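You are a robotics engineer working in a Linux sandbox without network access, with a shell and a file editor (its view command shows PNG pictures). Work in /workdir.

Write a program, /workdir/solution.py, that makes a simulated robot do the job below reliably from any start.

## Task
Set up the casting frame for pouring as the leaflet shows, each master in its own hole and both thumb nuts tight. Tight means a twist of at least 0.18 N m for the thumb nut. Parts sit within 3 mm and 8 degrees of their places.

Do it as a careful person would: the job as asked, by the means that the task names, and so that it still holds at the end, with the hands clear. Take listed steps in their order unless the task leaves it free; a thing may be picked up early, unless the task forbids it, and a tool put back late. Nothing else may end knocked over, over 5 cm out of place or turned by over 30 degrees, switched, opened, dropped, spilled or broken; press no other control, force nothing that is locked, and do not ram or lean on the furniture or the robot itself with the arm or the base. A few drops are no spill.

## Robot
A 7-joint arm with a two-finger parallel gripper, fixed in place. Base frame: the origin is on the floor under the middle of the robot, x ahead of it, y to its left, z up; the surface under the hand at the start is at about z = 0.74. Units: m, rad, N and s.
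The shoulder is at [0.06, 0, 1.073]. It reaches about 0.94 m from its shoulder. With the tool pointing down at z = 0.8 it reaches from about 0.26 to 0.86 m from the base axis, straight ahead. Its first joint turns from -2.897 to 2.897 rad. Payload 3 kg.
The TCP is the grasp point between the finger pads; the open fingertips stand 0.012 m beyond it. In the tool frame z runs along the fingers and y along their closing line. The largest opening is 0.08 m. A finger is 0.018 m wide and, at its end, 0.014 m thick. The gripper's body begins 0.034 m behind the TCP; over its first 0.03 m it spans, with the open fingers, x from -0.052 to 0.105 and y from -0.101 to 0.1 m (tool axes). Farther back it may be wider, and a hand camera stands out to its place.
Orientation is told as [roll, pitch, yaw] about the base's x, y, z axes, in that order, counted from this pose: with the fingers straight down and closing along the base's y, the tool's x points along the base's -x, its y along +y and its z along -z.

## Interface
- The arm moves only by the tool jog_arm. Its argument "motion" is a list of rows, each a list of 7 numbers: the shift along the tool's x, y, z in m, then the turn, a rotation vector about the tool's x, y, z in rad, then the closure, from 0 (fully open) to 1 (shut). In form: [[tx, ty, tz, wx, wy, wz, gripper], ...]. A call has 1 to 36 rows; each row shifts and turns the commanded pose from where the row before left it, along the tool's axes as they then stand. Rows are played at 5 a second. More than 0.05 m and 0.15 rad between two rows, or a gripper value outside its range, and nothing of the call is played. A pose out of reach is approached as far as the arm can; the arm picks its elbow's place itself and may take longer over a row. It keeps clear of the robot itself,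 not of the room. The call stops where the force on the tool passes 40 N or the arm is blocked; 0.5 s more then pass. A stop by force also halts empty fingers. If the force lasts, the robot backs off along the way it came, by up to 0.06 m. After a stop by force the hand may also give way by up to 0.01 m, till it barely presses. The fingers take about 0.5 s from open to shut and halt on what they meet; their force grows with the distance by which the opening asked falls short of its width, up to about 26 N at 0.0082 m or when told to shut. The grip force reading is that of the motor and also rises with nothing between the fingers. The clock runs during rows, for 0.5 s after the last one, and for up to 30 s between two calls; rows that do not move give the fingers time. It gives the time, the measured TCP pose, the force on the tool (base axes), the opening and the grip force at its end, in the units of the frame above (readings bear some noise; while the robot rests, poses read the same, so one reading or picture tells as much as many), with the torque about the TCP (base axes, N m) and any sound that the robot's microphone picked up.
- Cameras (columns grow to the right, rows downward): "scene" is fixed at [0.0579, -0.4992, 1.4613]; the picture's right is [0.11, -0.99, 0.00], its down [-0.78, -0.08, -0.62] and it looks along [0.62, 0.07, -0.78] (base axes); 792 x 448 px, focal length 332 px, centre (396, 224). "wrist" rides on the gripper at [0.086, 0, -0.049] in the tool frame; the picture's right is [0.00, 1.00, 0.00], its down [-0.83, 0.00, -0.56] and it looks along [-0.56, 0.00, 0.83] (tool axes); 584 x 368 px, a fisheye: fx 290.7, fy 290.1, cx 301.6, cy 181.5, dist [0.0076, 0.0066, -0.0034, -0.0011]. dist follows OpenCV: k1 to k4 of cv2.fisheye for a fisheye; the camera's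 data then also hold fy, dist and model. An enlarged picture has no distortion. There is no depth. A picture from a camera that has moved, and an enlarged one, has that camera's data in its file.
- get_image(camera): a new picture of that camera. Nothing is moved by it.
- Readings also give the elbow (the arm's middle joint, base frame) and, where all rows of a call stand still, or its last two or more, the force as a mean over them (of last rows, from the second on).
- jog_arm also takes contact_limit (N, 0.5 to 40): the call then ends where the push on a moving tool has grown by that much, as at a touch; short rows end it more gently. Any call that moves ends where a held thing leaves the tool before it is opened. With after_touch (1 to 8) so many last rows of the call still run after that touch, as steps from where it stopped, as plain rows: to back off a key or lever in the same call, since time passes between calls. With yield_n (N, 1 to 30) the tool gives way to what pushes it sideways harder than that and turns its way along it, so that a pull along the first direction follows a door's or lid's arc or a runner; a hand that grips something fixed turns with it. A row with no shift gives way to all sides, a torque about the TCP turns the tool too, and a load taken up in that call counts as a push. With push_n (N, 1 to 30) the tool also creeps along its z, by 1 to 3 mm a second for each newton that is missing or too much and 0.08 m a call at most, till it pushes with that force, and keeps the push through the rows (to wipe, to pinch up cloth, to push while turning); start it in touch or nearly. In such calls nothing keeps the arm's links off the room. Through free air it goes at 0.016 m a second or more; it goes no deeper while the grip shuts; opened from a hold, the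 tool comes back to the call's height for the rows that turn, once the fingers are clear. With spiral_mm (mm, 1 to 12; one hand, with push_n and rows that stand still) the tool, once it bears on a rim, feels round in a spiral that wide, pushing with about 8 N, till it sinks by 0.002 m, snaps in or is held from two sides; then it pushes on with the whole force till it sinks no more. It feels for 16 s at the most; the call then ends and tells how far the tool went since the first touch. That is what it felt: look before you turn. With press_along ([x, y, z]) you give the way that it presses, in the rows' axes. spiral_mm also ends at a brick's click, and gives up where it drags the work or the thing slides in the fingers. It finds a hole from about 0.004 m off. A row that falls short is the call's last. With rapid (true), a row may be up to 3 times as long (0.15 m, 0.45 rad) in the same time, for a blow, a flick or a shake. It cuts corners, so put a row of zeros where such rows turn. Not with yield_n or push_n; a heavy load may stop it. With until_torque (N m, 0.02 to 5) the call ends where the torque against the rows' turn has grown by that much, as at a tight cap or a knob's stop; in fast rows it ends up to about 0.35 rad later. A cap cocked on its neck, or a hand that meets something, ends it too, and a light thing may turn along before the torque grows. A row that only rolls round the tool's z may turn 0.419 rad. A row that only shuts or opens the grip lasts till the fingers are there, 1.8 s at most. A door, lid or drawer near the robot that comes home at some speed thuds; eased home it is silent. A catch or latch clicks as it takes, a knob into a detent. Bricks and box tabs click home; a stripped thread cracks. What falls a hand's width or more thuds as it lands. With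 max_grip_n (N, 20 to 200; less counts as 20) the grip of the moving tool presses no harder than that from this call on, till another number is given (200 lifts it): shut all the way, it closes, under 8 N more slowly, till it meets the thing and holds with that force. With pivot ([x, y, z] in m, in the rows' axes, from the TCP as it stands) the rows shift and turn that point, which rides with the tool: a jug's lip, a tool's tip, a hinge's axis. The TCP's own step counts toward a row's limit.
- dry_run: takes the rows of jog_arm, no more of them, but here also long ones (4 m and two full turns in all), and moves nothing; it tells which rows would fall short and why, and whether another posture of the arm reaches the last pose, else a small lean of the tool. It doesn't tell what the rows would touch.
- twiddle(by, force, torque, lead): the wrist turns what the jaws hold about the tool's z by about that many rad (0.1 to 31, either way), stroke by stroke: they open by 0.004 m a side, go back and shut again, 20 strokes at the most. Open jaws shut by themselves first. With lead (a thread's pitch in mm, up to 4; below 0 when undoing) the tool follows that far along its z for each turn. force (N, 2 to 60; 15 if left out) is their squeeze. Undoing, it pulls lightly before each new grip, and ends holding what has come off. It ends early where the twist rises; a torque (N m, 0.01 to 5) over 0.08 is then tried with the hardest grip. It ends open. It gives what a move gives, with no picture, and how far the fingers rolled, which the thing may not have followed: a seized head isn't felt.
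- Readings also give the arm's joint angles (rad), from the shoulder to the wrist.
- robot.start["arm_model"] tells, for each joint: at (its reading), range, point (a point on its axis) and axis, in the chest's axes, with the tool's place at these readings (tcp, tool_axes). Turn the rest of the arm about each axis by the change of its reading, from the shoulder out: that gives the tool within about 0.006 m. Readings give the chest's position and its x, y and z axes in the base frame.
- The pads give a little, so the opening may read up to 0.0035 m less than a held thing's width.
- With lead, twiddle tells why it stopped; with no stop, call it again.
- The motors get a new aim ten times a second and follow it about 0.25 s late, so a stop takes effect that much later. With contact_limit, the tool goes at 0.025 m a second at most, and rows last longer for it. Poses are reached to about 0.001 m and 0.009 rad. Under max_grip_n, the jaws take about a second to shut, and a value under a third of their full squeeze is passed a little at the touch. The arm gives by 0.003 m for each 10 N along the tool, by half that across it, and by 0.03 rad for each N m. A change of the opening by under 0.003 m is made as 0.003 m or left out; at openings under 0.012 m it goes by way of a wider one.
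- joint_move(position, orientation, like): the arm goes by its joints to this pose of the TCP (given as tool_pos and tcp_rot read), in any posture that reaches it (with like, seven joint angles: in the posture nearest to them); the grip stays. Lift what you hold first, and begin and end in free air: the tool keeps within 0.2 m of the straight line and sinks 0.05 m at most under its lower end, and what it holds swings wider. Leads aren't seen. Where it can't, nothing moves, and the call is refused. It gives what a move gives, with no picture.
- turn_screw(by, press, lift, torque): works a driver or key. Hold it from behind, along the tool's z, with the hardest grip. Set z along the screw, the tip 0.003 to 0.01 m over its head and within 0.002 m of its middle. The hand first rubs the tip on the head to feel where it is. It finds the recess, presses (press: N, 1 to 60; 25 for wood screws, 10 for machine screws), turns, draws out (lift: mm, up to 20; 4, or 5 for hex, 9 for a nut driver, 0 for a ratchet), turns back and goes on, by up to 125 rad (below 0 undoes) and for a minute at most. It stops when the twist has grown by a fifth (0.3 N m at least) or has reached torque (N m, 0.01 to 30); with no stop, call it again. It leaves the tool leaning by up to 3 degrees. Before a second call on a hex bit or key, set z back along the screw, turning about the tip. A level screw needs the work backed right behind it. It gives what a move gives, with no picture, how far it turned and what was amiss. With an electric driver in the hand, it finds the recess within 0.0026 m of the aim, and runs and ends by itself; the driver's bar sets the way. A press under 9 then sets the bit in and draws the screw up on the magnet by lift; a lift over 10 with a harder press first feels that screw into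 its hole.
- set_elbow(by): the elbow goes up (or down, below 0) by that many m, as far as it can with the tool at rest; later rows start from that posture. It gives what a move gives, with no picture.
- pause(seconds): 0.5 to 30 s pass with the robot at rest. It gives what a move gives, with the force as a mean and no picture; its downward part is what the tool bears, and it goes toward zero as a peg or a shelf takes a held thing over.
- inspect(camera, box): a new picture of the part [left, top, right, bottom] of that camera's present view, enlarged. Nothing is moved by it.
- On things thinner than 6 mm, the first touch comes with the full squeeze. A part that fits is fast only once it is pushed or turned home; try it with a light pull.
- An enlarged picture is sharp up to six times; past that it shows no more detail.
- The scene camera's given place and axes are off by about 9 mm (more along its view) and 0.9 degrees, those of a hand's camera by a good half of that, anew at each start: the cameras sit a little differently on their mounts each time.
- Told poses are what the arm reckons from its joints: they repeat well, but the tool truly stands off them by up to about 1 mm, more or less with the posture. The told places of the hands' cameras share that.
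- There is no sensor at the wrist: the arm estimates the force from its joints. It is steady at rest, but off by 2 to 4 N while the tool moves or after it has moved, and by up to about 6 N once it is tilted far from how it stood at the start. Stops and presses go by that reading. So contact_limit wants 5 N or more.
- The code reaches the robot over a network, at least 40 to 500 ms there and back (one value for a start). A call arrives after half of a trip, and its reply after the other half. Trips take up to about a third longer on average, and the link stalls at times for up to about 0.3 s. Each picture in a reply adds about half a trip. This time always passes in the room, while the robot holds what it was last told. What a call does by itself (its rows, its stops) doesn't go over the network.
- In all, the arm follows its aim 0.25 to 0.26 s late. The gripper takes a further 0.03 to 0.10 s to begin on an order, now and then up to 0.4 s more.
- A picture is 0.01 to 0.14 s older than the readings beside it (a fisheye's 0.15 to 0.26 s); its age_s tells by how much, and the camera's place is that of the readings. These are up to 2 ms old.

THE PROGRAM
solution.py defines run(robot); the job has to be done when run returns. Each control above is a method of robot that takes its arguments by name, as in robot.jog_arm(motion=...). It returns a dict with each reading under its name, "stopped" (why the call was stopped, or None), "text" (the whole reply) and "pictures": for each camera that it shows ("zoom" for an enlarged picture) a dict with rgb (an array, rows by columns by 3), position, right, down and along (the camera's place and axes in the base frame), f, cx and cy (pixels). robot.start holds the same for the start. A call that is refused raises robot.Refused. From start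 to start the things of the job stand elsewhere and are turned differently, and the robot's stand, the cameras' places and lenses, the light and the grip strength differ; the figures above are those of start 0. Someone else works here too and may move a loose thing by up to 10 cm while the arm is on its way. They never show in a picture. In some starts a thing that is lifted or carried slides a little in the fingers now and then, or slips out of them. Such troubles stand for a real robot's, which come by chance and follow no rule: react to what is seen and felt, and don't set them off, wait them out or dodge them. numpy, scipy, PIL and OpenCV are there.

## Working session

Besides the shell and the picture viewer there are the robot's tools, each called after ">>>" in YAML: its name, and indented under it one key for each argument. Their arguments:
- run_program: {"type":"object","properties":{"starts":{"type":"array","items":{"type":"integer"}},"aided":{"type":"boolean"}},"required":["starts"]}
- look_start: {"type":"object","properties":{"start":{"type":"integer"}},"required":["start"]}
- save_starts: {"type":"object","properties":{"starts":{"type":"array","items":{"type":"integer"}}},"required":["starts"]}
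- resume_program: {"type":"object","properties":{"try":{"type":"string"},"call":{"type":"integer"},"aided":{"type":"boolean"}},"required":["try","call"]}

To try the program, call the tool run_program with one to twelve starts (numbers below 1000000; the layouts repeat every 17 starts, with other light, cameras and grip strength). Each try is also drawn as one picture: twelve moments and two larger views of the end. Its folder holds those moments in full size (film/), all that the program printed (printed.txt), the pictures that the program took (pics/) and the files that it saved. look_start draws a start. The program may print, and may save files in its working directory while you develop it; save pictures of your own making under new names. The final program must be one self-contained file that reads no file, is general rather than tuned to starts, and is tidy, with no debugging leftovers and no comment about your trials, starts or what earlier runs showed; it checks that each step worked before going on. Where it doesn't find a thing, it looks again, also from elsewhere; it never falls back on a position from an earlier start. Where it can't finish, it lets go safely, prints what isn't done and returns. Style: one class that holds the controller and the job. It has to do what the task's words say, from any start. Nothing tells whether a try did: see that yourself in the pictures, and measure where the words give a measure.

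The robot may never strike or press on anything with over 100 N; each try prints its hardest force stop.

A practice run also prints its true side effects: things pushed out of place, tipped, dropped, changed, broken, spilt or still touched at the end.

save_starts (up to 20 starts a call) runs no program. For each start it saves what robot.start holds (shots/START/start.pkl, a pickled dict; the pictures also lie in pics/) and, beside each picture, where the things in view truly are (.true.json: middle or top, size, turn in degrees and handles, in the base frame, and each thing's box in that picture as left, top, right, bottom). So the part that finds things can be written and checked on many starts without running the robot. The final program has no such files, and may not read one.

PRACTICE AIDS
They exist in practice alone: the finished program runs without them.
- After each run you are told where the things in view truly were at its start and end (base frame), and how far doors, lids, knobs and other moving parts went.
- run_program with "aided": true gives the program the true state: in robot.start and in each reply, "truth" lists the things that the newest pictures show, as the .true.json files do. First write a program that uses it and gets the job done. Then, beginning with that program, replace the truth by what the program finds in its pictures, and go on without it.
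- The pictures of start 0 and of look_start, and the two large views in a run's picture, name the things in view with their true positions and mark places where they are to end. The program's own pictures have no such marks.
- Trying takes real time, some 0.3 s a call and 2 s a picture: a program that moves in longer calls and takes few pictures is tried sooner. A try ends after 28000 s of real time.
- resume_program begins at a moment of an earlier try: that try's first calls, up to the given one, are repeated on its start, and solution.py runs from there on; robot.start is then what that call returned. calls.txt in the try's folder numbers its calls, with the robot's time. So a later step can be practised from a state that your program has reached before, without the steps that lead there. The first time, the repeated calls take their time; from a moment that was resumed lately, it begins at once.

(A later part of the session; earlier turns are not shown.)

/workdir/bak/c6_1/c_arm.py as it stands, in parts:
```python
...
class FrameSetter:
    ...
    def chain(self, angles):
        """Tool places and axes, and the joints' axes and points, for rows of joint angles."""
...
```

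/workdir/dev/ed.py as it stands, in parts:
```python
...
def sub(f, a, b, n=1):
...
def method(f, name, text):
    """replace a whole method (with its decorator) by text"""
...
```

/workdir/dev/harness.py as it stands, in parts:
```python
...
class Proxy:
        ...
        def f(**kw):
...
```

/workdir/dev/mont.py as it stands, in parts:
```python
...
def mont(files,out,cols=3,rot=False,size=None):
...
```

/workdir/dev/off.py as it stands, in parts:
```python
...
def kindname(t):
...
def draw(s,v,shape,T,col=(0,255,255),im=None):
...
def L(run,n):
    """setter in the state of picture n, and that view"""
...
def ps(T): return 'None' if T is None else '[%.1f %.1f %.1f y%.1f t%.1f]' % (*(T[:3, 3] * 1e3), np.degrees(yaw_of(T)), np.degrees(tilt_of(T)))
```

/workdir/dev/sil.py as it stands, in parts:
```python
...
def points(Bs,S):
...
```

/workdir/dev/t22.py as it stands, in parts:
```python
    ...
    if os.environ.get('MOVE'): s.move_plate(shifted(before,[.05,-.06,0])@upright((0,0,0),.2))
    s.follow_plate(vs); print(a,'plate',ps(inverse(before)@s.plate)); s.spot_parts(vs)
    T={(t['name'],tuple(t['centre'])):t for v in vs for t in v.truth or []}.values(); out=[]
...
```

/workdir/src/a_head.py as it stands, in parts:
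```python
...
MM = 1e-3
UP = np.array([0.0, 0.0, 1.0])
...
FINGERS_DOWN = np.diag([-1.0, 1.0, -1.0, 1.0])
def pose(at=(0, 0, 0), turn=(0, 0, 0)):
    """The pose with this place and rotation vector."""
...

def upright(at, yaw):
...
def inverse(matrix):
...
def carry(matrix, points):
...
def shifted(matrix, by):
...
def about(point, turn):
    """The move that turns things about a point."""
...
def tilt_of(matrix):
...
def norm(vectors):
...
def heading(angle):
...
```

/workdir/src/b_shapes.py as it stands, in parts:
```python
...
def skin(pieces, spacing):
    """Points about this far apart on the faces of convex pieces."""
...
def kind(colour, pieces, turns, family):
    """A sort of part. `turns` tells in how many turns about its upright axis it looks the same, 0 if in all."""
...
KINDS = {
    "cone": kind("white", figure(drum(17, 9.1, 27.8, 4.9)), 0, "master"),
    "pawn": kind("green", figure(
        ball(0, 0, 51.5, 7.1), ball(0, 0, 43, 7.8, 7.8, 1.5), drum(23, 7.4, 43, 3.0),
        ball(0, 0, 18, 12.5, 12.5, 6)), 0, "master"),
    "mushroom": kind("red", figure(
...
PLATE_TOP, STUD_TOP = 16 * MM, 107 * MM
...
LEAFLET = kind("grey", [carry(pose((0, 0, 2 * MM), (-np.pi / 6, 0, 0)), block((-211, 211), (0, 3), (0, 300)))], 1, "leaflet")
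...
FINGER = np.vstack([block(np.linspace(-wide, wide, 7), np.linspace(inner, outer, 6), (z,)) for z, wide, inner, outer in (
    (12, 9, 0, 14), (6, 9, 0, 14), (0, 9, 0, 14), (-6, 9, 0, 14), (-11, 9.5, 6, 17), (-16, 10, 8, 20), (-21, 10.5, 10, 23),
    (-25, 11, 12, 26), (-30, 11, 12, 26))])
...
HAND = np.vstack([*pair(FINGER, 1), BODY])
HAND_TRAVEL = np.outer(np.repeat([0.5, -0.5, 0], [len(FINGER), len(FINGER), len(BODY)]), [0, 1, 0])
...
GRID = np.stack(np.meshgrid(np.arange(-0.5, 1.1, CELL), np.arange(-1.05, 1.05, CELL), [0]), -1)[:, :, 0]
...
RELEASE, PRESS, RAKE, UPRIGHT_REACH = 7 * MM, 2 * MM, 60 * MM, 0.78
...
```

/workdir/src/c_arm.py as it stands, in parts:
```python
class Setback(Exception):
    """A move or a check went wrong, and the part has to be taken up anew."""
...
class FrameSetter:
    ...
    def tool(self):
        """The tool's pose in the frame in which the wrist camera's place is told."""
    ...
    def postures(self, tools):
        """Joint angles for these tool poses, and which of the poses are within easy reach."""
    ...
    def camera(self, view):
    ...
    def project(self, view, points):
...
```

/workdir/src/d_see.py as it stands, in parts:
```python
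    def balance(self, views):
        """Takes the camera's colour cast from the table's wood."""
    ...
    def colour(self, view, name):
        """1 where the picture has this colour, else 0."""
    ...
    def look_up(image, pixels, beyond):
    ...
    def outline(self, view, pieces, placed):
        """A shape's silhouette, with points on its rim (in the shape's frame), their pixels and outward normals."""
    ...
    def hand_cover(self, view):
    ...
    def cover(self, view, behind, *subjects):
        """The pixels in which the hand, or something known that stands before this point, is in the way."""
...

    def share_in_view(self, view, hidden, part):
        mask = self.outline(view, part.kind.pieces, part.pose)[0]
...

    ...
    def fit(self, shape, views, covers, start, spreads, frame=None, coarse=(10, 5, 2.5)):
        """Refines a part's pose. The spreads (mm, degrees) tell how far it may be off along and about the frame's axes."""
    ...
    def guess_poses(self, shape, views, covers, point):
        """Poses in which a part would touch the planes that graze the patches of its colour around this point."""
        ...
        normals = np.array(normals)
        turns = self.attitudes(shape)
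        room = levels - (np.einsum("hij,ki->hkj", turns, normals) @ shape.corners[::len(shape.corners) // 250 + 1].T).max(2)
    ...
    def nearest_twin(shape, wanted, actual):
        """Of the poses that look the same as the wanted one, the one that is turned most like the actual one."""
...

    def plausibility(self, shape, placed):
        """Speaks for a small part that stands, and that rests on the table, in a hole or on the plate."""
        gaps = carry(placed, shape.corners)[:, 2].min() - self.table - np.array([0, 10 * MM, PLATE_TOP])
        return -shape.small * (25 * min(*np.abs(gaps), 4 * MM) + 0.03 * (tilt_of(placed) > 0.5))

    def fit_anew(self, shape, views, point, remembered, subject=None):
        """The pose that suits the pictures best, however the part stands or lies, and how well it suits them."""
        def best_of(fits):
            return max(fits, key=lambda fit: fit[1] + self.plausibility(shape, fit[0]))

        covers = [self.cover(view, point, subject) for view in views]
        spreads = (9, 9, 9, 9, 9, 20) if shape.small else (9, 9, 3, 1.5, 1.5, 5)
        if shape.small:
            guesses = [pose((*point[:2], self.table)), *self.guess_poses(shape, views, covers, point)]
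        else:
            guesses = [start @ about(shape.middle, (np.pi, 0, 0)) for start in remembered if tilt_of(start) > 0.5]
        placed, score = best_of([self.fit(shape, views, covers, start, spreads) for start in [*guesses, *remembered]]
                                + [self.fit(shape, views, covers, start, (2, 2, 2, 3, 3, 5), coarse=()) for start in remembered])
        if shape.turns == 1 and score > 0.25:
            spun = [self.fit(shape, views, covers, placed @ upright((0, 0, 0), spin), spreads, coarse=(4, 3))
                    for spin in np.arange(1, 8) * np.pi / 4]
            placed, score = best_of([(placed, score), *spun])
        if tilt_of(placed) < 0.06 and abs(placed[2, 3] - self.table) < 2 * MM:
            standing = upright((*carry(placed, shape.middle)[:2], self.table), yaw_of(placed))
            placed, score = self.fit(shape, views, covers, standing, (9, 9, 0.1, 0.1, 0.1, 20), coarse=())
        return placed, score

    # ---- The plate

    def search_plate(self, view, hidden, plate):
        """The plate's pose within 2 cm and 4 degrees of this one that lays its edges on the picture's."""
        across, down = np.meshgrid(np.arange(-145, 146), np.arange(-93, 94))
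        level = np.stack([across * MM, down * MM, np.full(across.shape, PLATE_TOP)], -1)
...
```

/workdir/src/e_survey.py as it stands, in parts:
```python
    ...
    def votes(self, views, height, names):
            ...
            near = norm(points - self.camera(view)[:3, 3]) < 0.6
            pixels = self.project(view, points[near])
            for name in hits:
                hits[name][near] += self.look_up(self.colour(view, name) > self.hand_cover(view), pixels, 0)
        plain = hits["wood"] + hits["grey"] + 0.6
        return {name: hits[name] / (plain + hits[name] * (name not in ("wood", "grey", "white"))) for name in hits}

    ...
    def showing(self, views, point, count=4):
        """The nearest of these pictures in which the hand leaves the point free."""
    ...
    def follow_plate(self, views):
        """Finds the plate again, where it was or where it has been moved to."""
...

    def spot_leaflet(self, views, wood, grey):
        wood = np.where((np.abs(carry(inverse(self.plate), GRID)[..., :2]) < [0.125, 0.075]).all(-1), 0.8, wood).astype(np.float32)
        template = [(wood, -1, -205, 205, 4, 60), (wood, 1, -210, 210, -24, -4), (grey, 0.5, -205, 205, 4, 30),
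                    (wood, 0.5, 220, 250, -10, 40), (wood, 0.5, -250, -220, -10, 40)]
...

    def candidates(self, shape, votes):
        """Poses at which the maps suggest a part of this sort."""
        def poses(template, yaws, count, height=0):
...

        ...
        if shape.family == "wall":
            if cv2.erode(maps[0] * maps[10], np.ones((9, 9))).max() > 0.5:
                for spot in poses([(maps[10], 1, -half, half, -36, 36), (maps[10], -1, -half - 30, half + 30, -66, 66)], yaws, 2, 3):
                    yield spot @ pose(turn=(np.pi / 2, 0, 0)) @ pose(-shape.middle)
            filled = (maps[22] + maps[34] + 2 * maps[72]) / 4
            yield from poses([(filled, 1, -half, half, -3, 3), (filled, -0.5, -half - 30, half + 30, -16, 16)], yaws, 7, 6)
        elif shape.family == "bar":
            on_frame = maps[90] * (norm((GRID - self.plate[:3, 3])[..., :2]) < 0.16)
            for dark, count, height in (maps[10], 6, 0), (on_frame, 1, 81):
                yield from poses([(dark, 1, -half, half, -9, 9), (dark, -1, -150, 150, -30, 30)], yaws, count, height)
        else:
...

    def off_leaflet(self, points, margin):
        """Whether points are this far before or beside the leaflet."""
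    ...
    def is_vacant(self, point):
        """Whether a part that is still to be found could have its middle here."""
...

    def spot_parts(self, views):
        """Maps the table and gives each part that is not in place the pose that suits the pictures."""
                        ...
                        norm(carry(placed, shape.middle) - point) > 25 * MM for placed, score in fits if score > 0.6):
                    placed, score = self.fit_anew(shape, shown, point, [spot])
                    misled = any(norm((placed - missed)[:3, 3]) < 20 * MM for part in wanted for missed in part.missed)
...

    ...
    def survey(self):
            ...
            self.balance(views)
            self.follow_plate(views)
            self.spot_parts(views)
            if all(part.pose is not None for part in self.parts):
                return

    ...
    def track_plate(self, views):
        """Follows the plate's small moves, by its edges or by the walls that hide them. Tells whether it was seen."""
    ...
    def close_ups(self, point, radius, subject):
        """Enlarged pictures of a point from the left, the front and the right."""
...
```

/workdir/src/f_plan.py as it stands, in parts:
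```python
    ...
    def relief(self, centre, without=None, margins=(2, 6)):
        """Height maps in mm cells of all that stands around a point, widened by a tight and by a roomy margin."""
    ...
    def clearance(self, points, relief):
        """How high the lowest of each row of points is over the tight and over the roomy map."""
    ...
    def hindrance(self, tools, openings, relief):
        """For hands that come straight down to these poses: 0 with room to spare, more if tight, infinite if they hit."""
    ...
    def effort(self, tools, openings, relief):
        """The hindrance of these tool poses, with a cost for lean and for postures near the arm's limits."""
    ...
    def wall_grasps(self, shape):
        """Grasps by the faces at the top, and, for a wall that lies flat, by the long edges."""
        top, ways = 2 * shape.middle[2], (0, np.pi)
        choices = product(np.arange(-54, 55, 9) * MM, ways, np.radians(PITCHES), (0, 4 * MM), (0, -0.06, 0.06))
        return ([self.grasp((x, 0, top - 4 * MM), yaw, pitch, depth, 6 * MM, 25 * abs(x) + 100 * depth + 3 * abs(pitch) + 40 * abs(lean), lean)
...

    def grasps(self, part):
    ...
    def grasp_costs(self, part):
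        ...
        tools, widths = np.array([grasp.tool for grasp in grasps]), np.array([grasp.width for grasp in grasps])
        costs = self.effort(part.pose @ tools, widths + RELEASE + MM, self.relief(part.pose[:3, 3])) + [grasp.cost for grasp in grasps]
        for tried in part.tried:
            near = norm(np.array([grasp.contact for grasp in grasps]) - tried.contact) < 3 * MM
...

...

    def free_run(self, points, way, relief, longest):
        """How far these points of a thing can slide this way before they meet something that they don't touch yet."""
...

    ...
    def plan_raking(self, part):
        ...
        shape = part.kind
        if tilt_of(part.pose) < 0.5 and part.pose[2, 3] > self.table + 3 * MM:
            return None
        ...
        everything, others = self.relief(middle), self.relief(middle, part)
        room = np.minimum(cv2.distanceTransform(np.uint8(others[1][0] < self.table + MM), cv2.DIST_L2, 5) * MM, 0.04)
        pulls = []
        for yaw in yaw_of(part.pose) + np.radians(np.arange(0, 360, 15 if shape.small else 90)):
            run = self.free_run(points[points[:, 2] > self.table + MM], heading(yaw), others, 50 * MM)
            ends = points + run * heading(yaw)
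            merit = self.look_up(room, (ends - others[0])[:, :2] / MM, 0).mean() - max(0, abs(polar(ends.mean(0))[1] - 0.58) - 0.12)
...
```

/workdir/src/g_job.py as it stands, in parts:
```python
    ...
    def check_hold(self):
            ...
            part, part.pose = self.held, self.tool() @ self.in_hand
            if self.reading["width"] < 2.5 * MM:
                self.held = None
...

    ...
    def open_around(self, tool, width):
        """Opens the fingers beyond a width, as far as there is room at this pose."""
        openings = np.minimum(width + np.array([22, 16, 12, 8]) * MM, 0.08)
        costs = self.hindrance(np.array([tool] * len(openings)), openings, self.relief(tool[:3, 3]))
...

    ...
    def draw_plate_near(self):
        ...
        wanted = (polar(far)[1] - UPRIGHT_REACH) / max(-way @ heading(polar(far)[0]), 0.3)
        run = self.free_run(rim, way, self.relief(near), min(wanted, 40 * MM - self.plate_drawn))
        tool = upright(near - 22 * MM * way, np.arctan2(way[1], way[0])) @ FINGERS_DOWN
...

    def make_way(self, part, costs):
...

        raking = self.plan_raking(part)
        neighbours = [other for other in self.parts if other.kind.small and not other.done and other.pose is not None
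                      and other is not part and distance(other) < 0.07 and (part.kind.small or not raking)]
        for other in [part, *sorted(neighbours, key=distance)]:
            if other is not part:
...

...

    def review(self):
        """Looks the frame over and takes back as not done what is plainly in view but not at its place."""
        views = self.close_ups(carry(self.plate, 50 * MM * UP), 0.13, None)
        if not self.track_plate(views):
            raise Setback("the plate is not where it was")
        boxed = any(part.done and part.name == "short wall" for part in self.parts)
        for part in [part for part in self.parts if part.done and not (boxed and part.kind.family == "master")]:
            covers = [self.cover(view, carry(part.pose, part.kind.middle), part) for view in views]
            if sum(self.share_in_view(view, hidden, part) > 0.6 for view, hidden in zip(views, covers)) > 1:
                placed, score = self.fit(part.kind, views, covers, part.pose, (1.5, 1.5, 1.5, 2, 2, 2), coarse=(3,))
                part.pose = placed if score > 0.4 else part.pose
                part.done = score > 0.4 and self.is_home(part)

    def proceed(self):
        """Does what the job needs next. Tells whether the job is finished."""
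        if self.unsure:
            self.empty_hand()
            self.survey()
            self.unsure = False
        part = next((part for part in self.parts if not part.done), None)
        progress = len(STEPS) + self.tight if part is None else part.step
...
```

```bash
cd /workdir/dev && cat > t40.py <<'E'
from off import *
s,v=L('020_start202',48)
p=s.held; s.reading=dict(s.reading); s.reading['width']=v.opening
s.track_plate([v])
goal=s.plate@p.place; tool=goal@inverse(s.in_hand)
for m in (1,1),(2,6):
    rel=s.relief(tool[:3,3],margins=m); t=shifted(tool,2*MM*UP)[None]
    pts=(HAND+(v.opening+4*MM)*HAND_TRAVEL)@t[0,:3,:3].T+t[0,:3,3]
    c=s.clearance(pts[:,None],rel)[0]; i=c.argmin(); print(m,s.hindrance(t,np.array([v.opening+4*MM]),rel),c[i]*1e3,HAND[i]*1e3,carry(inverse(s.plate),pts[i])*1e3,s.postures(t))
E
python3 t40.py
```

```text
(1, 1) [inf] -2.151045945304131 [-10.  -8. -16.] [-27.4   10.19  52.24] (array([[-0.01,  0.53, -0.04,  2.15, -0.1 ,  0.68, -0.36]]), array([ True]))
(2, 6) [inf] -6.381638002810552 [ -9.5  -8.2 -11. ] [-28.69   9.26  47.47] (array([[-0.01,  0.53, -0.04,  2.15, -0.1 ,  0.68, -0.36]]), array([ True]))
```

```bash
cd /workdir/dev && cat > t41.py <<'E'
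from off import *
run='019_start8'; ids=[int(f.split('_')[-2]) for f in sorted(glob.glob(f'../runs/{run}/v_*_survey.pkl'))]; ids=[i for i in ids if 107<=i<=128]
P=np.array([.738,.517,.750]); ims=[]
for i in ids:
    s,v=L(run,i); q=s.project(v,P); d=norm(s.camera(v)[:3,3]-P)
    if d<.42 and 20<q[0]<564 and 20<q[1]<348 and not s.look_up(s.hand_cover(v),q,1):
        x,y=q.astype(int); im=np.pad(v.rgb,((50,50),(50,50),(0,0)))[y:y+100,x:x+100,::-1]; m=np.pad(s.colour(v,'white'),50)[y:y+100,x:x+100]
        ims+= [cv2.resize(im,None,fx=3,fy=3),cv2.resize(np.dstack([m*255]*3),None,fx=3,fy=3,interpolation=0)]; print(i,d,q,[t for t in v.truth if 'cone' in t['name']][-1:])
mont(ims,'../m.png',6,False,None)
print(carry(inverse(s.leaflet),P))
E
python3 t41.py | cut -c1-250
```

```text
116 0.4019959758824316 [202.14 251.33] [{'name': 'locating cone', 'centre': [0.586, 0.478, 0.764], 'size': [0.02, 0.02, 0.028], 'yaw': 162.0, 'tilt': 0, 'foot_top_z': [0.75, 0.778]}]
117 0.39771666033298664 [391.69 254.62] [{'name': 'locating cone', 'centre': [0.586, 0.478, 0.764], 'size': [0.02, 0.02, 0.028], 'yaw': 162.0, 'tilt': 0, 'foot_top_z': [0.75, 0.778]}]
126 0.4157105511492483 [ 62.5  141.86] [{'name': 'locating cone', 'centre': [0.586, 0.478, 0.764], 'size': [0.02, 0.02, 0.028], 'yaw': 162.0, 'tilt': 0, 'foot_top_z': [0.75, 0.778]}]
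127 0.3598861071742535 [253.38 234.98] [{'name': 'locating cone', 'centre': [0.586, 0.478, 0.764], 'size': [0.02, 0.02, 0.028], 'yaw': 162.0, 'tilt': 0, 'foot_top_z': [0.75, 0.778]}]
[ 0.08 -0.02  0.01]
```

View /workdir/m.png

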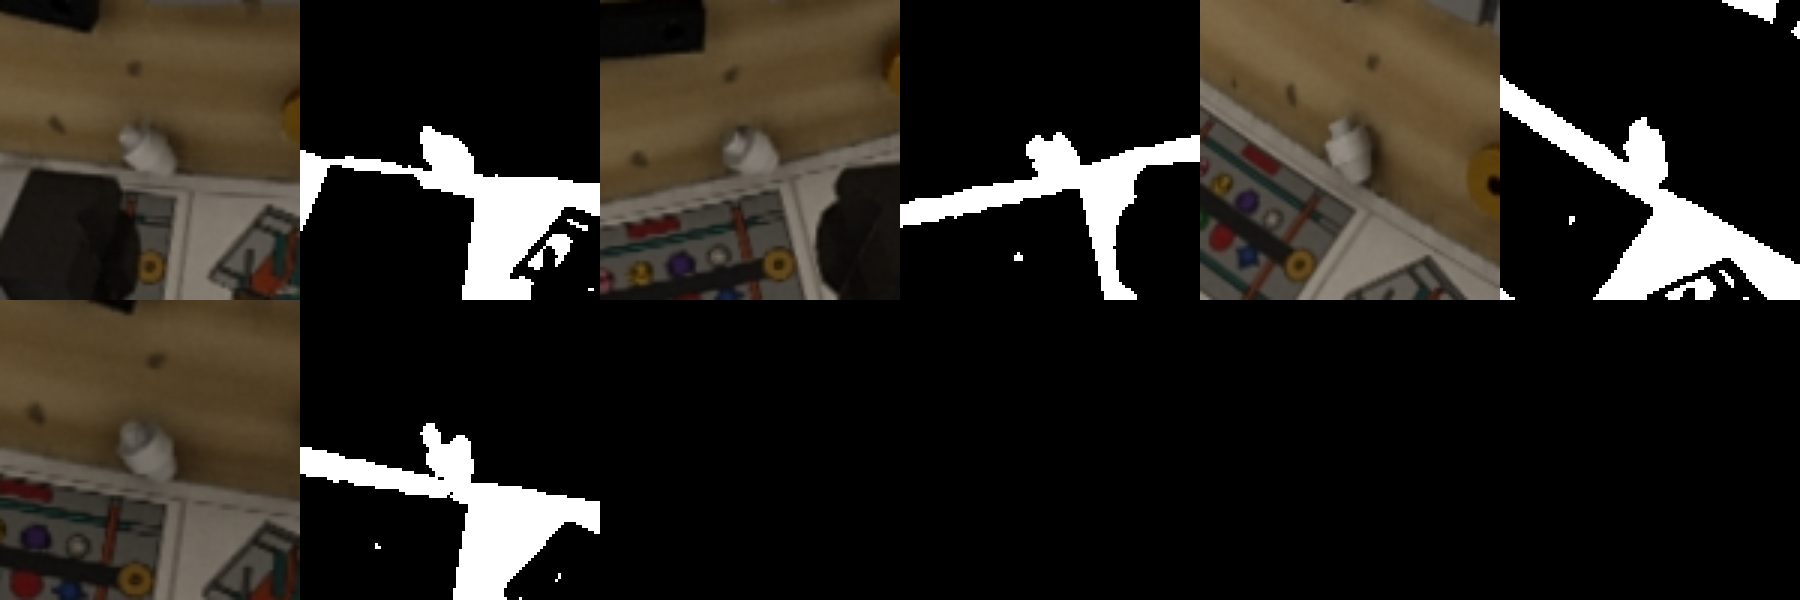

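```bash
cd /workdir && cat dev/ed.py && cat > /tmp/e1.py <<'E'
import sys; sys.path.insert(0,'/workdir/dev')
from ed import *
D='d_see'; E_='e_survey'; G='g_job'
import glob
def F(k): return glob.glob(f'/workdir/src/{k}*.py')[0]
print(F('d'))
E
python3 /tmp/e1.py
```

```text
import re
def sub(f, a, b, n=1):
    p='/workdir/src/'+f; t=open(p).read()
    assert t.count(a)>=1, (f,a)
    assert n==0 or t.count(a)==n, (f,a,t.count(a))
    open(p,'w').write(t.replace(a,b))
def method(f, name, text):
    """replace a whole method (with its decorator) by text"""
    p='/workdir/src/'+f; t=open(p).read()
    m=re.search(r'(    @staticmethod\n)?    def %s\(.*?(?=\n\n    (?:def |@|# ----)|\n\n\ndef |\n?\Z)'%name, t, re.S)
    assert m,(f,name)
    new=t[:m.start()]+text.strip('\n')+t[m.end():]
    if not text.strip(): new=t[:m.start()].rstrip('\n')+t[m.end():]
    open(p,'w').write(new)
/workdir/src/d_see.py
```

```bash
cd /workdir && cat > /tmp/e1.py <<'E'
import sys; sys.path.insert(0,'/workdir/dev')
from ed import *
D='d_see.py'; E_='e_survey.py'; G='g_job.py'
sub(D,'''    def share_in_view(''','''    def lookalikes(self, view, shape=None, subject=None):
        """The pixels of the hand, of the leaflet, which shows all colours, and of the other known parts of a sort."""
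        mask = self.hand_cover(view).copy()
        twins = [(shape, part.pose) for part in self.parts if part.kind is shape and part is not subject]
        for sort, placed in [*twins, (LEAFLET, self.leaflet)]:
            if placed is not None:
                mask |= cv2.dilate(self.outline(view, sort.pieces, placed)[0], np.ones((5, 5)))
        return mask

    def share_in_view(''')
method(D,'attitudes','''
    @staticmethod
    def attitudes(shape):
        """The turns from which a part's pose is guessed. Walls and the bar rest with their length about level, or on end."""
        if not shape.small:
            rolls = range(0, 181 if shape.family == "wall" else 91, 15)
            return Rotation.from_euler("ZYX", list(product(range(0, 360, 6), (-30, -15, 0, 15, 30, 90), rolls)), degrees=True).as_matrix()
        spins = np.arange(0, 360 // shape.turns, 20) if shape.turns else [0]
        angles = [(way, tilt, spin) for tilt in (0, 35, 60, 80, 100, 180) for spin in spins
                  for way in (np.arange(0, 360, 20) if tilt % 180 else (0, 10))]
        return Rotation.from_euler("ZXZ", angles, degrees=True).as_matrix()
''')
method(D,'plausibility','''
    def plausibility(self, shape, placed):
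        """Speaks for a part that stands, and that rests on the table; a small one may also rest in a hole or on the plate."""
        gap = carry(placed, shape.corners)[:, 2].min() - self.table
        if shape.small:
            return -25 * min(*np.abs(gap - np.array([0, 10 * MM, PLATE_TOP])), 4 * MM) - 0.03 * (tilt_of(placed) > 0.5)
        return 25 * min(gap, 0) - 0.12 * (tilt_of(placed) > 0.12)
''')
method(D,'fit_anew','''
    def fit_anew(self, shape, views, point, remembered, subject=None):
        """The pose that suits the pictures best, however the part stands or lies, and how well it suits them."""
        def best_of(fits):
            return max(fits, key=lambda fit: fit[1] + self.plausibility(shape, fit[0]))

        covers = [self.cover(view, point, subject) for view in views]
        spreads = (9, 9, 9, 9, 9, 20)
        fits = [self.fit(shape, views, covers, start, spreads if shape.small else (9, 9, 3, 1.5, 1.5, 5)) for start in remembered]
        fits += [self.fit(shape, views, covers, start, (2, 2, 2, 3, 3, 5), coarse=()) for start in remembered]
        if shape.small or best_of(fits)[1] < 0.7 or tilt_of(best_of(fits)[0]) > 0.12:
            others = [hidden | self.lookalikes(view, shape, subject) for view, hidden in zip(views, covers)]
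            guesses = [pose((*point[:2], self.table))] * shape.small + self.guess_poses(shape, views, others, point)
            fits += [self.fit(shape, views, covers, start, spreads) for start in guesses]
        placed, score = best_of(fits)
        if shape.turns == 1 and score > 0.25:
            spun = [self.fit(shape, views, covers, placed @ upright((0, 0, 0), spin), spreads, coarse=(4, 3))
                    for spin in np.arange(1, 8) * np.pi / 4]
            placed, score = best_of([(placed, score), *spun])
        face = 2 if shape.small else np.abs(placed[2, :3]).argmax()
        skew = np.cross(placed[:3, face], np.sign(placed[2, face]) * UP)
        level = about(carry(placed, shape.middle), skew) @ placed
        gap = carry(level, shape.corners)[:, 2].min() - self.table
        if norm(skew) < 0.06 and abs(gap) < 2 * MM:
            placed, score = self.fit(shape, views, covers, shifted(level, -gap * UP), (9, 9, 0.1, 0.1, 0.1, 20), coarse=())
        return placed, score
''')
sub(E_,'''            pixels = self.project(view, points[near])
            for name in hits:
                hits[name][near] += self.look_up(self.colour(view, name) > self.hand_cover(view), pixels, 0)
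''','''            pixels, misleading = self.project(view, points[near]), self.lookalikes(view)
            for name in hits:
                hidden = misleading if name in names else self.hand_cover(view)
                hits[name][near] += self.look_up(self.colour(view, name) > hidden, pixels, 0)
''')
sub(E_,'''    def spot_leaflet(self, views, wood, grey):
        wood =''','''    def spot_leaflet(self, views, wood, grey):
        """Looks for the leaflet's foot, a straight end of the bare wood somewhere beyond the plate."""
        wood =''')
method(E_,'spot_parts','''
    def map_table(self, views):
        """Finds the leaflet, the table's bare wood, and the grey racks that stand on it."""
        floor = self.votes(views, 0, [])
        self.spot_leaflet(views, floor["wood"], floor["grey"])
        self.bare = cv2.morphologyEx(np.uint8(floor["wood"] > 0.6), cv2.MORPH_CLOSE, np.ones((3, 3)))
        grey = cv2.morphologyEx(np.uint8(self.votes(views, PLATE_TOP, [])["grey"] > 0.55), cv2.MORPH_CLOSE, np.ones((3, 3)))
        self.raised = grey & cv2.dilate(cv2.erode(grey, np.ones((9, 9))), np.ones((13, 13))) & self.off_leaflet(GRID, 35 * MM)

    def spot_parts(self, views):
        """Gives each part that is not in place the pose that suits the pictures."""
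        loose = [part for part in self.parts if not part.done]
        votes = {height: self.votes(views, height * MM, {part.kind.colour for part in loose}) for height in (10, 22, 34, 72, 90)}
        last_seen = [(part.name, part.pose) for part in loose if part.pose is not None]
        for part in loose:
            part.pose = None
        for name in sorted({part.name for part in loose}, key=lambda name: (-KINDS[name].radius, name)):
            shape, wanted = KINDS[name], [part for part in loose if part.name == name]
            doubtful = []
            expected = [self.plate @ part.place for part in wanted if part.tried] + [seen for sort, seen in last_seen if sort == name]
            for spot in chain(expected, self.candidates(shape, votes)):
                point = carry(spot, shape.middle)
                shown = self.showing(views, point)
                if len(shown) > 1 and self.is_vacant(point):
                    placed, score = self.fit_anew(shape, shown, point, [spot])
                    if any(norm((placed - missed)[:3, 3]) < 20 * MM for part in wanted for missed in part.missed):
                        score = min(score, 0.41)
                    if score > 0.65:
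                        self.assign(wanted, placed)
                    elif score > 0.4:
                        doubtful.append((placed, score))
                if not wanted:
                    break
            for placed, _ in sorted(doubtful, key=lambda fit: -fit[1]):
                self.assign(wanted, placed)
''')
method(E_,'assign','''
    def assign(self, wanted, placed):
        """Hands a pose to one of the wanted parts of a sort: to the one whose place it is, if there is one."""
        if wanted and self.is_vacant(carry(placed, wanted[0].kind.middle)):
            at_place = [norm((self.plate @ part.place - placed)[:3, 3]) < 15 * MM for part in wanted]
            wanted.pop(int(np.argmax(at_place))).pose = placed
''')
sub(E_,'''            self.follow_plate(views)
            self.spot_parts(views)''','''            self.follow_plate(views)
            self.map_table(views)
            self.spot_parts(views)''')
sub(E_,'''            if cv2.erode(maps[0] * maps[10], np.ones((9, 9))).max() > 0.5:
                for spot in poses([(maps[10], 1, -half, half, -36, 36), (maps[10], -1, -half - 30, half + 30, -66, 66)], yaws, 2, 3):
                    yield spot @ pose(turn=(np.pi / 2, 0, 0)) @ pose(-shape.middle)
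            filled = (maps[22] + maps[34] + 2 * maps[72]) / 4
            yield from poses([(filled, 1, -half, half, -3, 3), (filled, -0.5, -half - 30, half + 30, -16, 16)], yaws, 7, 6)
''','''            filled = (maps[22] + maps[34] + 2 * maps[72]) / 4
            yield from poses([(filled, 1, -half, half, -3, 3), (filled, -0.5, -half - 30, half + 30, -16, 16)], yaws, 7, 6)
            for height in 10, 34, 90:
                for spot in poses([(maps[height], 1, -half, half, -30, 30), (maps[height], -1, -half - 30, half + 30, -66, 66)], yaws, 2, height):
                    yield spot @ pose(turn=(np.pi / 2, 0, 0)) @ pose(-shape.middle)
''')
sub(G,'''            if self.reading["width"] < 2.5 * MM:''','''            if self.reading["width"] < 2.5 * MM or "left the tool" in (self.reading["stopped"] or ""):''')
method(G,'review','''
    def review(self):
        """Looks the frame over and takes back as not done what is plainly in view but not at its place.

        From the short walls on, each step's parts lock in all earlier ones, and vouch for them by being at their places.
        """
        views = self.close_ups(carry(self.plate, 50 * MM * UP), 0.13, None)
        if not self.track_plate(views):
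            raise Setback("the plate is not where it was")
        done = [part for part in self.parts if part.done]
        latest = max((part.step for part in done), default=0)
        for part in [part for part in done if part.step == latest or latest < 3]:
            covers = [self.cover(view, carry(part.pose, part.kind.middle), part) for view in views]
            if sum(self.share_in_view(view, hidden, part) > 0.6 for view, hidden in zip(views, covers)) > 1:
                start = self.nearest_twin(part.kind, self.plate @ part.place, part.pose)
                start = shifted(start, (part.kind.family == "nut") * (part.pose - start)[2, 3] * UP)
                placed, score = self.fit(part.kind, views, covers, start, (1.5, 1.5, 1.5, 1, 1, 2), coarse=(3,))
                part.pose = placed if score > 0.4 else part.pose
                part.done = score > 0.4 and self.is_home(part)
''')
E
python3 /tmp/e1.py && cd dev && sed -i 's/s.spot_parts(vs)/s.map_table(vs); s.spot_parts(vs)/' t22.py && ls ../runs/019_start5/v_*survey* | awk -F_ '{print $(NF-1)}' | tr '\n' ' ' | cut -c1-700; python3 t22.py 019_start5:50 019_start5:210 019_start5:224 019_start8:109
```

```text
011 012 013 014 015 016 017 018 019 020 025 026 027 028 029 030 031 032 033 034 050 051 052 053 054 055 056 057 058 059 063 064 065 066 067 068 069 070 071 072 076 077 078 079 080 081 082 083 084 085 089 090 091 092 093 094 095 096 097 098 102 103 104 105 106 107 108 109 110 111 115 116 117 118 119 120 121 122 123 124 128 129 130 131 132 133 134 135 136 137 141 142 143 144 145 146 147 148 149 150 154 155 156 157 158 159 160 161 162 163 167 168 169 170 171 172 173 174 175 176 180 181 182 183 184 185 186 187 188 189 193 194 195 196 197 198 199 200 201 202 210 211 212 213 214 215 216 217 218 219 224 225 226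 227 228 229 230 231 232 233 237 238 239 240 241 242 243 244 245 246 250 251 252 253 254 
019_start5:50 plate [0.6 -0.3 0.0 y-0.1 t0.0]
  19s []
019_start5:210 plate [0.3 -0.4 0.0 y-0.3 t0.0]
  15s ['short wall off 2 tilt 104']
019_start5:224 plate [0.2 -0.3 0.0 y0.6 t0.0]
  23s ['short wall off 21 tilt 98']
019_start8:109 plate [0.7 -0.8 0.0 y0.1 t0.0]
  14s ['cone off 4 tilt 55']
```

```bash
cd /workdir/dev && cat > t42.py <<'E'
# t42.py run:first_survey_pic:first_locate_pic:part_index ... : survey offline, then fit_anew on the close-ups
from off import *
ims=[]
for a in sys.argv[1:]:
    run,n0,n1,k=a.split(':'); n0,n1,k=int(n0),int(n1),int(k)
    s,_=L(run,n0+9); vs=[L(run,i)[1] for i in range(n0,n0+10)]; s.held=None; s.balance(vs)
    s.follow_plate(vs); s.map_table(vs); s.spot_parts(vs)
    cs=[L(run,i)[1] for i in range(n1,n1+3)]
    for p in s.parts:
        if p.name==s.parts[k].name and not p.done:
            if p.pose is None: print('missing'); continue
            t0=time.time(); T,sc=s.fit_anew(p.kind,cs,carry(p.pose,p.kind.middle),[p.pose],p)
            print(a,p.name,ps(p.pose),'->',ps(T),'%.2f %.0fs'%(sc,time.time()-t0),carry(T,p.kind.middle)*1e3,[(t['centre'],t['tilt']) for t in cs[1].truth if kindname(t)==p.name]); p.pose=T if sc>.5 else p.pose
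    for v in cs:
        im=np.ascontiguousarray(v.rgb[...,::-1])
        for p in s.parts:
            if p.pose is not None: draw(s,v,p.kind,p.pose,(0,255,255),im)
        ims.append(np.ascontiguousarray(im[::-1,::-1]))
mont(ims,'../m.png',3,False,500)
E
python3 t42.py 019_start5:50:60:9 019_start5:210:220:10 019_start5:224:234:10
```

```text
019_start5:50:60:9 long wall [697.5 336.2 780.6 y77.1 t122.6] -> [697.8 336.5 781.0 y77.2 t122.6] 0.89 0s [727.39 329.77 761.63] [([0.707, 0.011, 0.785], 0), ([0.728, 0.329, 0.761], 123)]
019_start5:210:220:10 short wall [609.9 340.2 746.5 y77.1 t6.1] -> [611.2 340.6 746.7 y77.1 t4.9] 0.91 0s [614.22 339.92 782.57] [([0.598, 0.383, 0.789], 38), ([0.615, 0.339, 0.782], 5)]
019_start5:210:220:10 short wall [619.6 377.8 818.9 y-101.6 t141.8] -> [620.0 378.4 818.8 y-101.3 t141.7] 0.78 0s [598.16 382.86 790.52] [([0.598, 0.383, 0.789], 38), ([0.615, 0.339, 0.782], 5)]
019_start5:224:234:10 short wall [607.2 358.1 820.4 y-103.6 t145.2] -> [571.9 389.6 759.8 y76.8 t45.4] 0.87 0s [596.56 382.54 785.11] [([0.597, 0.382, 0.785], 47), ([0.616, 0.339, 0.782], 7)]
019_start5:224:234:10 short wall [611.6 340.3 746.9 y77.1 t6.3] -> [611.1 340.9 746.8 y77.2 t6.8] 0.95 0s [615.27 339.97 782.58] [([0.597, 0.382, 0.785], 47), ([0.616, 0.339, 0.782], 7)]
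```

View /workdir/m.png

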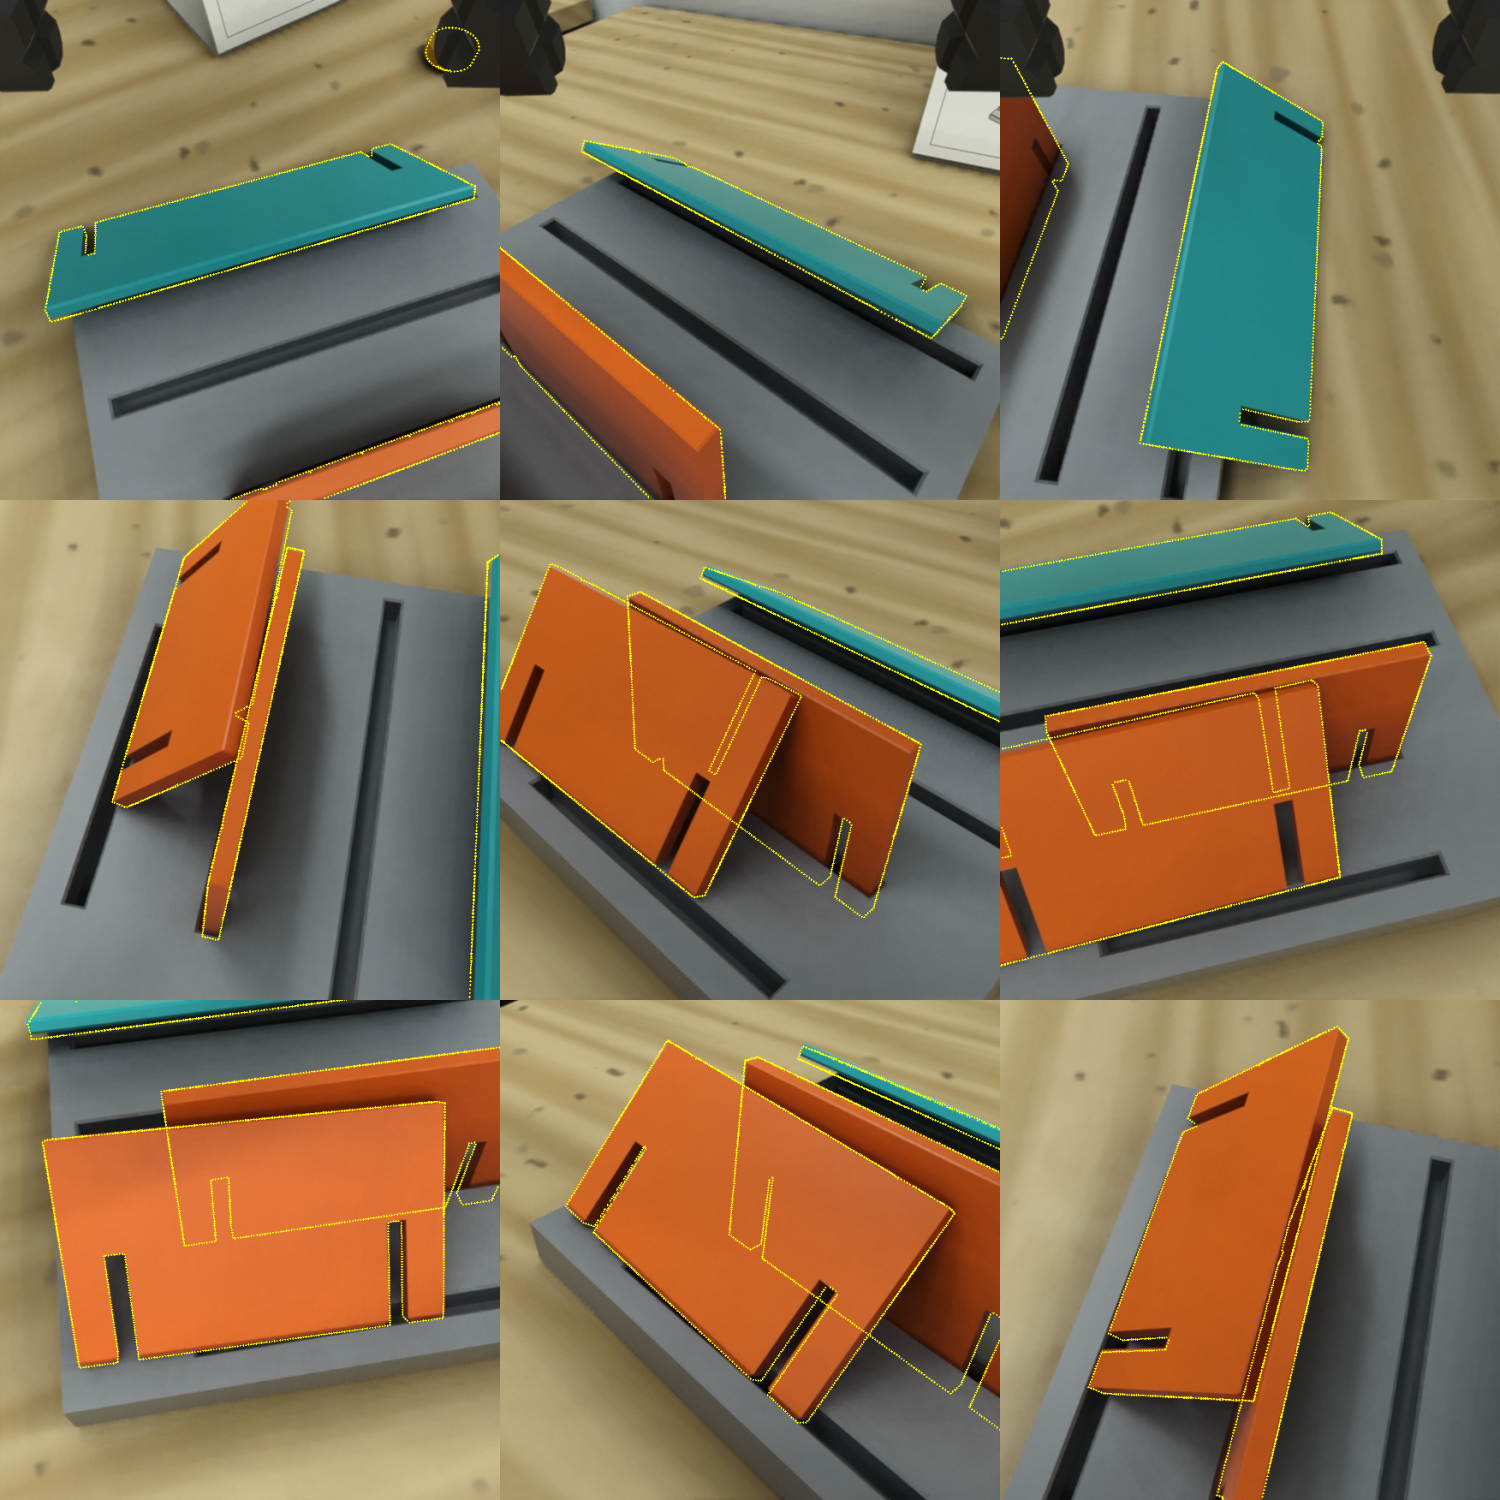

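```bash
cd /workdir && cat > /tmp/e2.py <<'E'
import sys; sys.path.insert(0,'/workdir/dev')
from ed import *
D='d_see.py'; E_='e_survey.py'; F='f_plan.py'; G='g_job.py'
sub(D,'''        if shape.turns == 1 and score > 0.25:
            spun = [self.fit(shape, views, covers, placed @ upright((0, 0, 0), spin), spreads, coarse=(4, 3))
                    for spin in np.arange(1, 8) * np.pi / 4]
            placed, score = best_of([(placed, score), *spun])
''','''        if score > 0.25:
            turns = [eighths * np.pi / 4 * UP for eighths in range(1, 8) if shape.turns == 1]
            turns += [(np.pi, 0, 0)] * bool(shape.family in ("wall", "nut") and tilt_of(placed) > 0.12)
            turned = [self.fit(shape, views, covers, placed @ about(shape.middle, turn), spreads, coarse=(4, 3)) for turn in turns]
            placed, score = best_of([(placed, score), *turned])
''')
sub(F,'''        top, ways = 2 * shape.middle[2], (0, np.pi)
        choices = product(np.arange(-54, 55, 9) * MM, ways,''','''        top, ways, end = 2 * shape.middle[2], (0, np.pi), (shape.radius - 6 * MM) // (9 * MM)
        choices = product(np.arange(-end, end + 1) * 9 * MM, ways,''')
sub(F,'''        costs = self.effort(part.pose @ tools, widths + RELEASE + MM, self.relief(part.pose[:3, 3])) + [grasp.cost for grasp in grasps]
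''','''        overhang = 16 * MM * np.tan(np.arcsin(min(abs(part.pose[2, 1]), 0.85))) * (part.kind.family == "wall")
        openings = np.minimum(widths + RELEASE + MM + 2 * overhang, 0.08)
        costs = self.effort(part.pose @ tools, openings, self.relief(part.pose[:3, 3])) + [grasp.cost for grasp in grasps]
''')
sub(G,'''np.array([22, 16, 12, 8]) * MM''','''np.array([22, 16, 12, 30, 40, 50, 60, 8]) * MM''')
method(F,'free_run','''
    def free_run(self, points, way, centre, without, longest):
        """How far these points of a thing can slide this way, short of running into something. They may graze it."""
        origin, (heights,) = self.relief(centre, without, margins=(1,))
        cores = origin, [cv2.erode(heights, np.ones((5, 5))) - 2 * MM]
        runs = np.arange(0, longest + 7 * MM, 2 * MM)
        inside = self.clearance((points + runs[:, None, None] * way)[:, :, None], cores)[0] < 0
        blocked = (inside & ~inside[0]).any(1)
        return runs[blocked.argmax()] - 6 * MM if blocked.any() else longest
''')
sub(G,'''self.free_run(rim, way, self.relief(near), min(''','''self.free_run(rim, way, near, None, min(''')
sub(F,'''        if tilt_of(part.pose) < 0.5 and part.pose[2, 3] > self.table + 3 * MM:''','''        if tilt_of(part.pose) < 0.2 and part.pose[2, 3] > self.table + 3 * MM:''')
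sub(F,'''        room = np.minimum(cv2.distanceTransform(np.uint8(others[1][0] < self.table + MM), cv2.DIST_L2, 5) * MM, 0.04)
''','''        bare = others[1][0] < self.table + MM
        room = np.minimum((ndimage.distance_transform_edt(bare) - ndimage.distance_transform_edt(~bare)) * MM, 0.04)
''')
sub(F,'''            run = self.free_run(points[points[:, 2] > self.table + MM], heading(yaw), others, 50 * MM)
''','''            run = self.free_run(points, heading(yaw), middle, part, (80 if shape.family == "wall" else 50) * MM)
''')
sub(G,'''        neighbours = [other for other in self.parts if other.kind.small and not other.done and other.pose is not None
                      and other is not part and distance(other) < 0.07 and (part.kind.small or not raking)]
''','''        neighbours = [other for other in self.parts if not other.done and other.pose is not None and other is not part
                      and distance(other) < 0.07 and (part.kind.small and other.kind.small or not raking)]
''')
E
python3 /tmp/e2.py && cd dev && cat t36.py && cat > t43.py <<'E'
# t43.py run:first_survey_pic:name ... : survey offline, then plan for the loose parts of that name
from off import *
ims=[]
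def topview(s,p,tools,pull=None):
    c=carry(p.pose,p.kind.middle); o,m=s.relief(c,margins=(1,1)); im=cv2.applyColorMap(np.uint8(np.clip((m[0]-s.table)*2500,0,255)),cv2.COLORMAP_BONE)
    px=lambda q: tuple(np.round((q-o)[:2]*1e3).astype(int).tolist())
    for q in carry(p.pose,p.kind.skin[::23]): cv2.circle(im,px(q),0,(0,200,0),-1)
    for t,op in tools:
        for q in carry(t,(HAND+op*HAND_TRAVEL)[:2*len(FINGER)+500:3]): cv2.circle(im,px(q),0,(0,0,255),-1)
        if pull is not None: cv2.arrowedLine(im,px(t[:3,3]),px(t[:3,3]+pull),(0,255,255),2)
    return np.ascontiguousarray(im.transpose(1,0,2)[::-1,::-1])
def plan(s,p):
    t0=time.time(); costs=s.grasp_costs(p); r=s.plan_placing(p,costs); print(' ',p.name,ps(p.pose),'grasps',np.isfinite(costs).sum(),end=' ')
    if r: print('place',r[0].contact*1e3); return topview(s,p,[(p.pose@r[0].tool,r[0].width)])
    r=s.plan_parking(p,s.grasps(p),costs)
    if r: print('park',r[0].contact*1e3,ps(r[1]),'%.0fs'%(time.time()-t0)); return topview(s,p,[(p.pose@r[0].tool,r[0].width)])
    r=s.plan_raking(p); print('rake',r and (ps(r[0]@FINGERS_DOWN),r[1]*1e3,r[2]),'%.0fs'%(time.time()-t0))
    return topview(s,p,[(r[0],r[2])] if r else [],r and r[1])
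if __name__=='__main__':
  for a in sys.argv[1:]:
    run,n0,name=a.split(':'); n0=int(n0); print(a)
    s,_=L(run,n0+9); vs=[L(run,i)[1] for i in range(n0,n0+10)]; s.held=None; s.balance(vs)
    s.follow_plate(vs); s.map_table(vs); s.spot_parts(vs)
    for p in s.parts:
        if name in p.name and not p.done and p.pose is not None: p.tried=[]; ims.append(plan(s,p))
  mont(ims,'../m.png',3,False,500)
E
python3 t43.py 019_start5:50:long 019_start5:210:short 019_start5:224:short 019_start8:109:cone
```

```text
from off import *
ims=[]
for run,idx in ('018_start5',9),('018_start8',0),('017_start7',4):
    f=sorted(glob.glob(f'../runs/{run}/state_*_plan_placing.pkl'))[-1]; s=ST(run,f.split('state_')[1][:-4]); p=s.parts[idx]; t0=time.time()
    r=s.plan_raking(p); print(run,p.name,ps(p.pose),'%.1fs'%(time.time()-t0), r and (ps(r[0]@FINGERS_DOWN),r[1]*1e3,r[2]))
    o,m=s.relief(carry(p.pose,p.kind.middle),margins=(0,)); im=cv2.applyColorMap(np.uint8(np.clip((m[0]-s.table)*4000,0,255)),cv2.COLORMAP_VIRIDIS)
    if r:
        for T,c in (r[0],(0,0,255)),(shifted(r[0],r[1]),(255,255,255)):
            P=carry(T,HAND+r[2]*HAND_TRAVEL); P=P[P[:,2]<s.table+.04]
            for q in P: im[int((q[1]-o[1])*1e3),int((q[0]-o[0])*1e3)]=c
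    ims.append(cv2.resize(im[100:400,100:400].transpose(1,0,2)[::-1,::-1],None,fx=2,fy=2,interpolation=0))
cv2.imwrite('../m.png',np.hstack(ims))
019_start5:50:long
  long wall [697.5 336.2 780.6 y77.1 t122.6] grasps 0 rake ('[751.6 436.3 776.8 y77.1 t12.0]', array([-19.48, -84.79,   0.  ]), np.float64(0.0)) 0s
019_start5:210:short
  short wall [609.9 340.2 746.5 y77.1 t6.1] grasps 169 place [-36.   0.  68.]
  short wall [619.6 377.8 818.9 y-101.6 t141.8] grasps 0 rake ('[655.6 462.2 795.2 y-11.6 t0.0]', array([-85.23,  17.44,   0.  ]), np.float64(0.06)) 2s
019_start5:224:short
  short wall [607.2 358.1 820.4 y-103.6 t145.2] grasps 0 rake ('[618.0 356.4 833.8 y166.4 t24.0]', array([-84.57,  20.44,   0.  ]), np.float64(0.06)) 2s
  short wall [611.6 340.3 746.9 y77.1 t6.3] grasps 0 rake None 0s
019_start8:109:cone
  cone [738.8 510.1 742.8 y168.0 t35.3] grasps 1 park [ 0.03 -0.12 15.53] [648.1 66.8 741.1 y-44.6 t24.0] 1s
```

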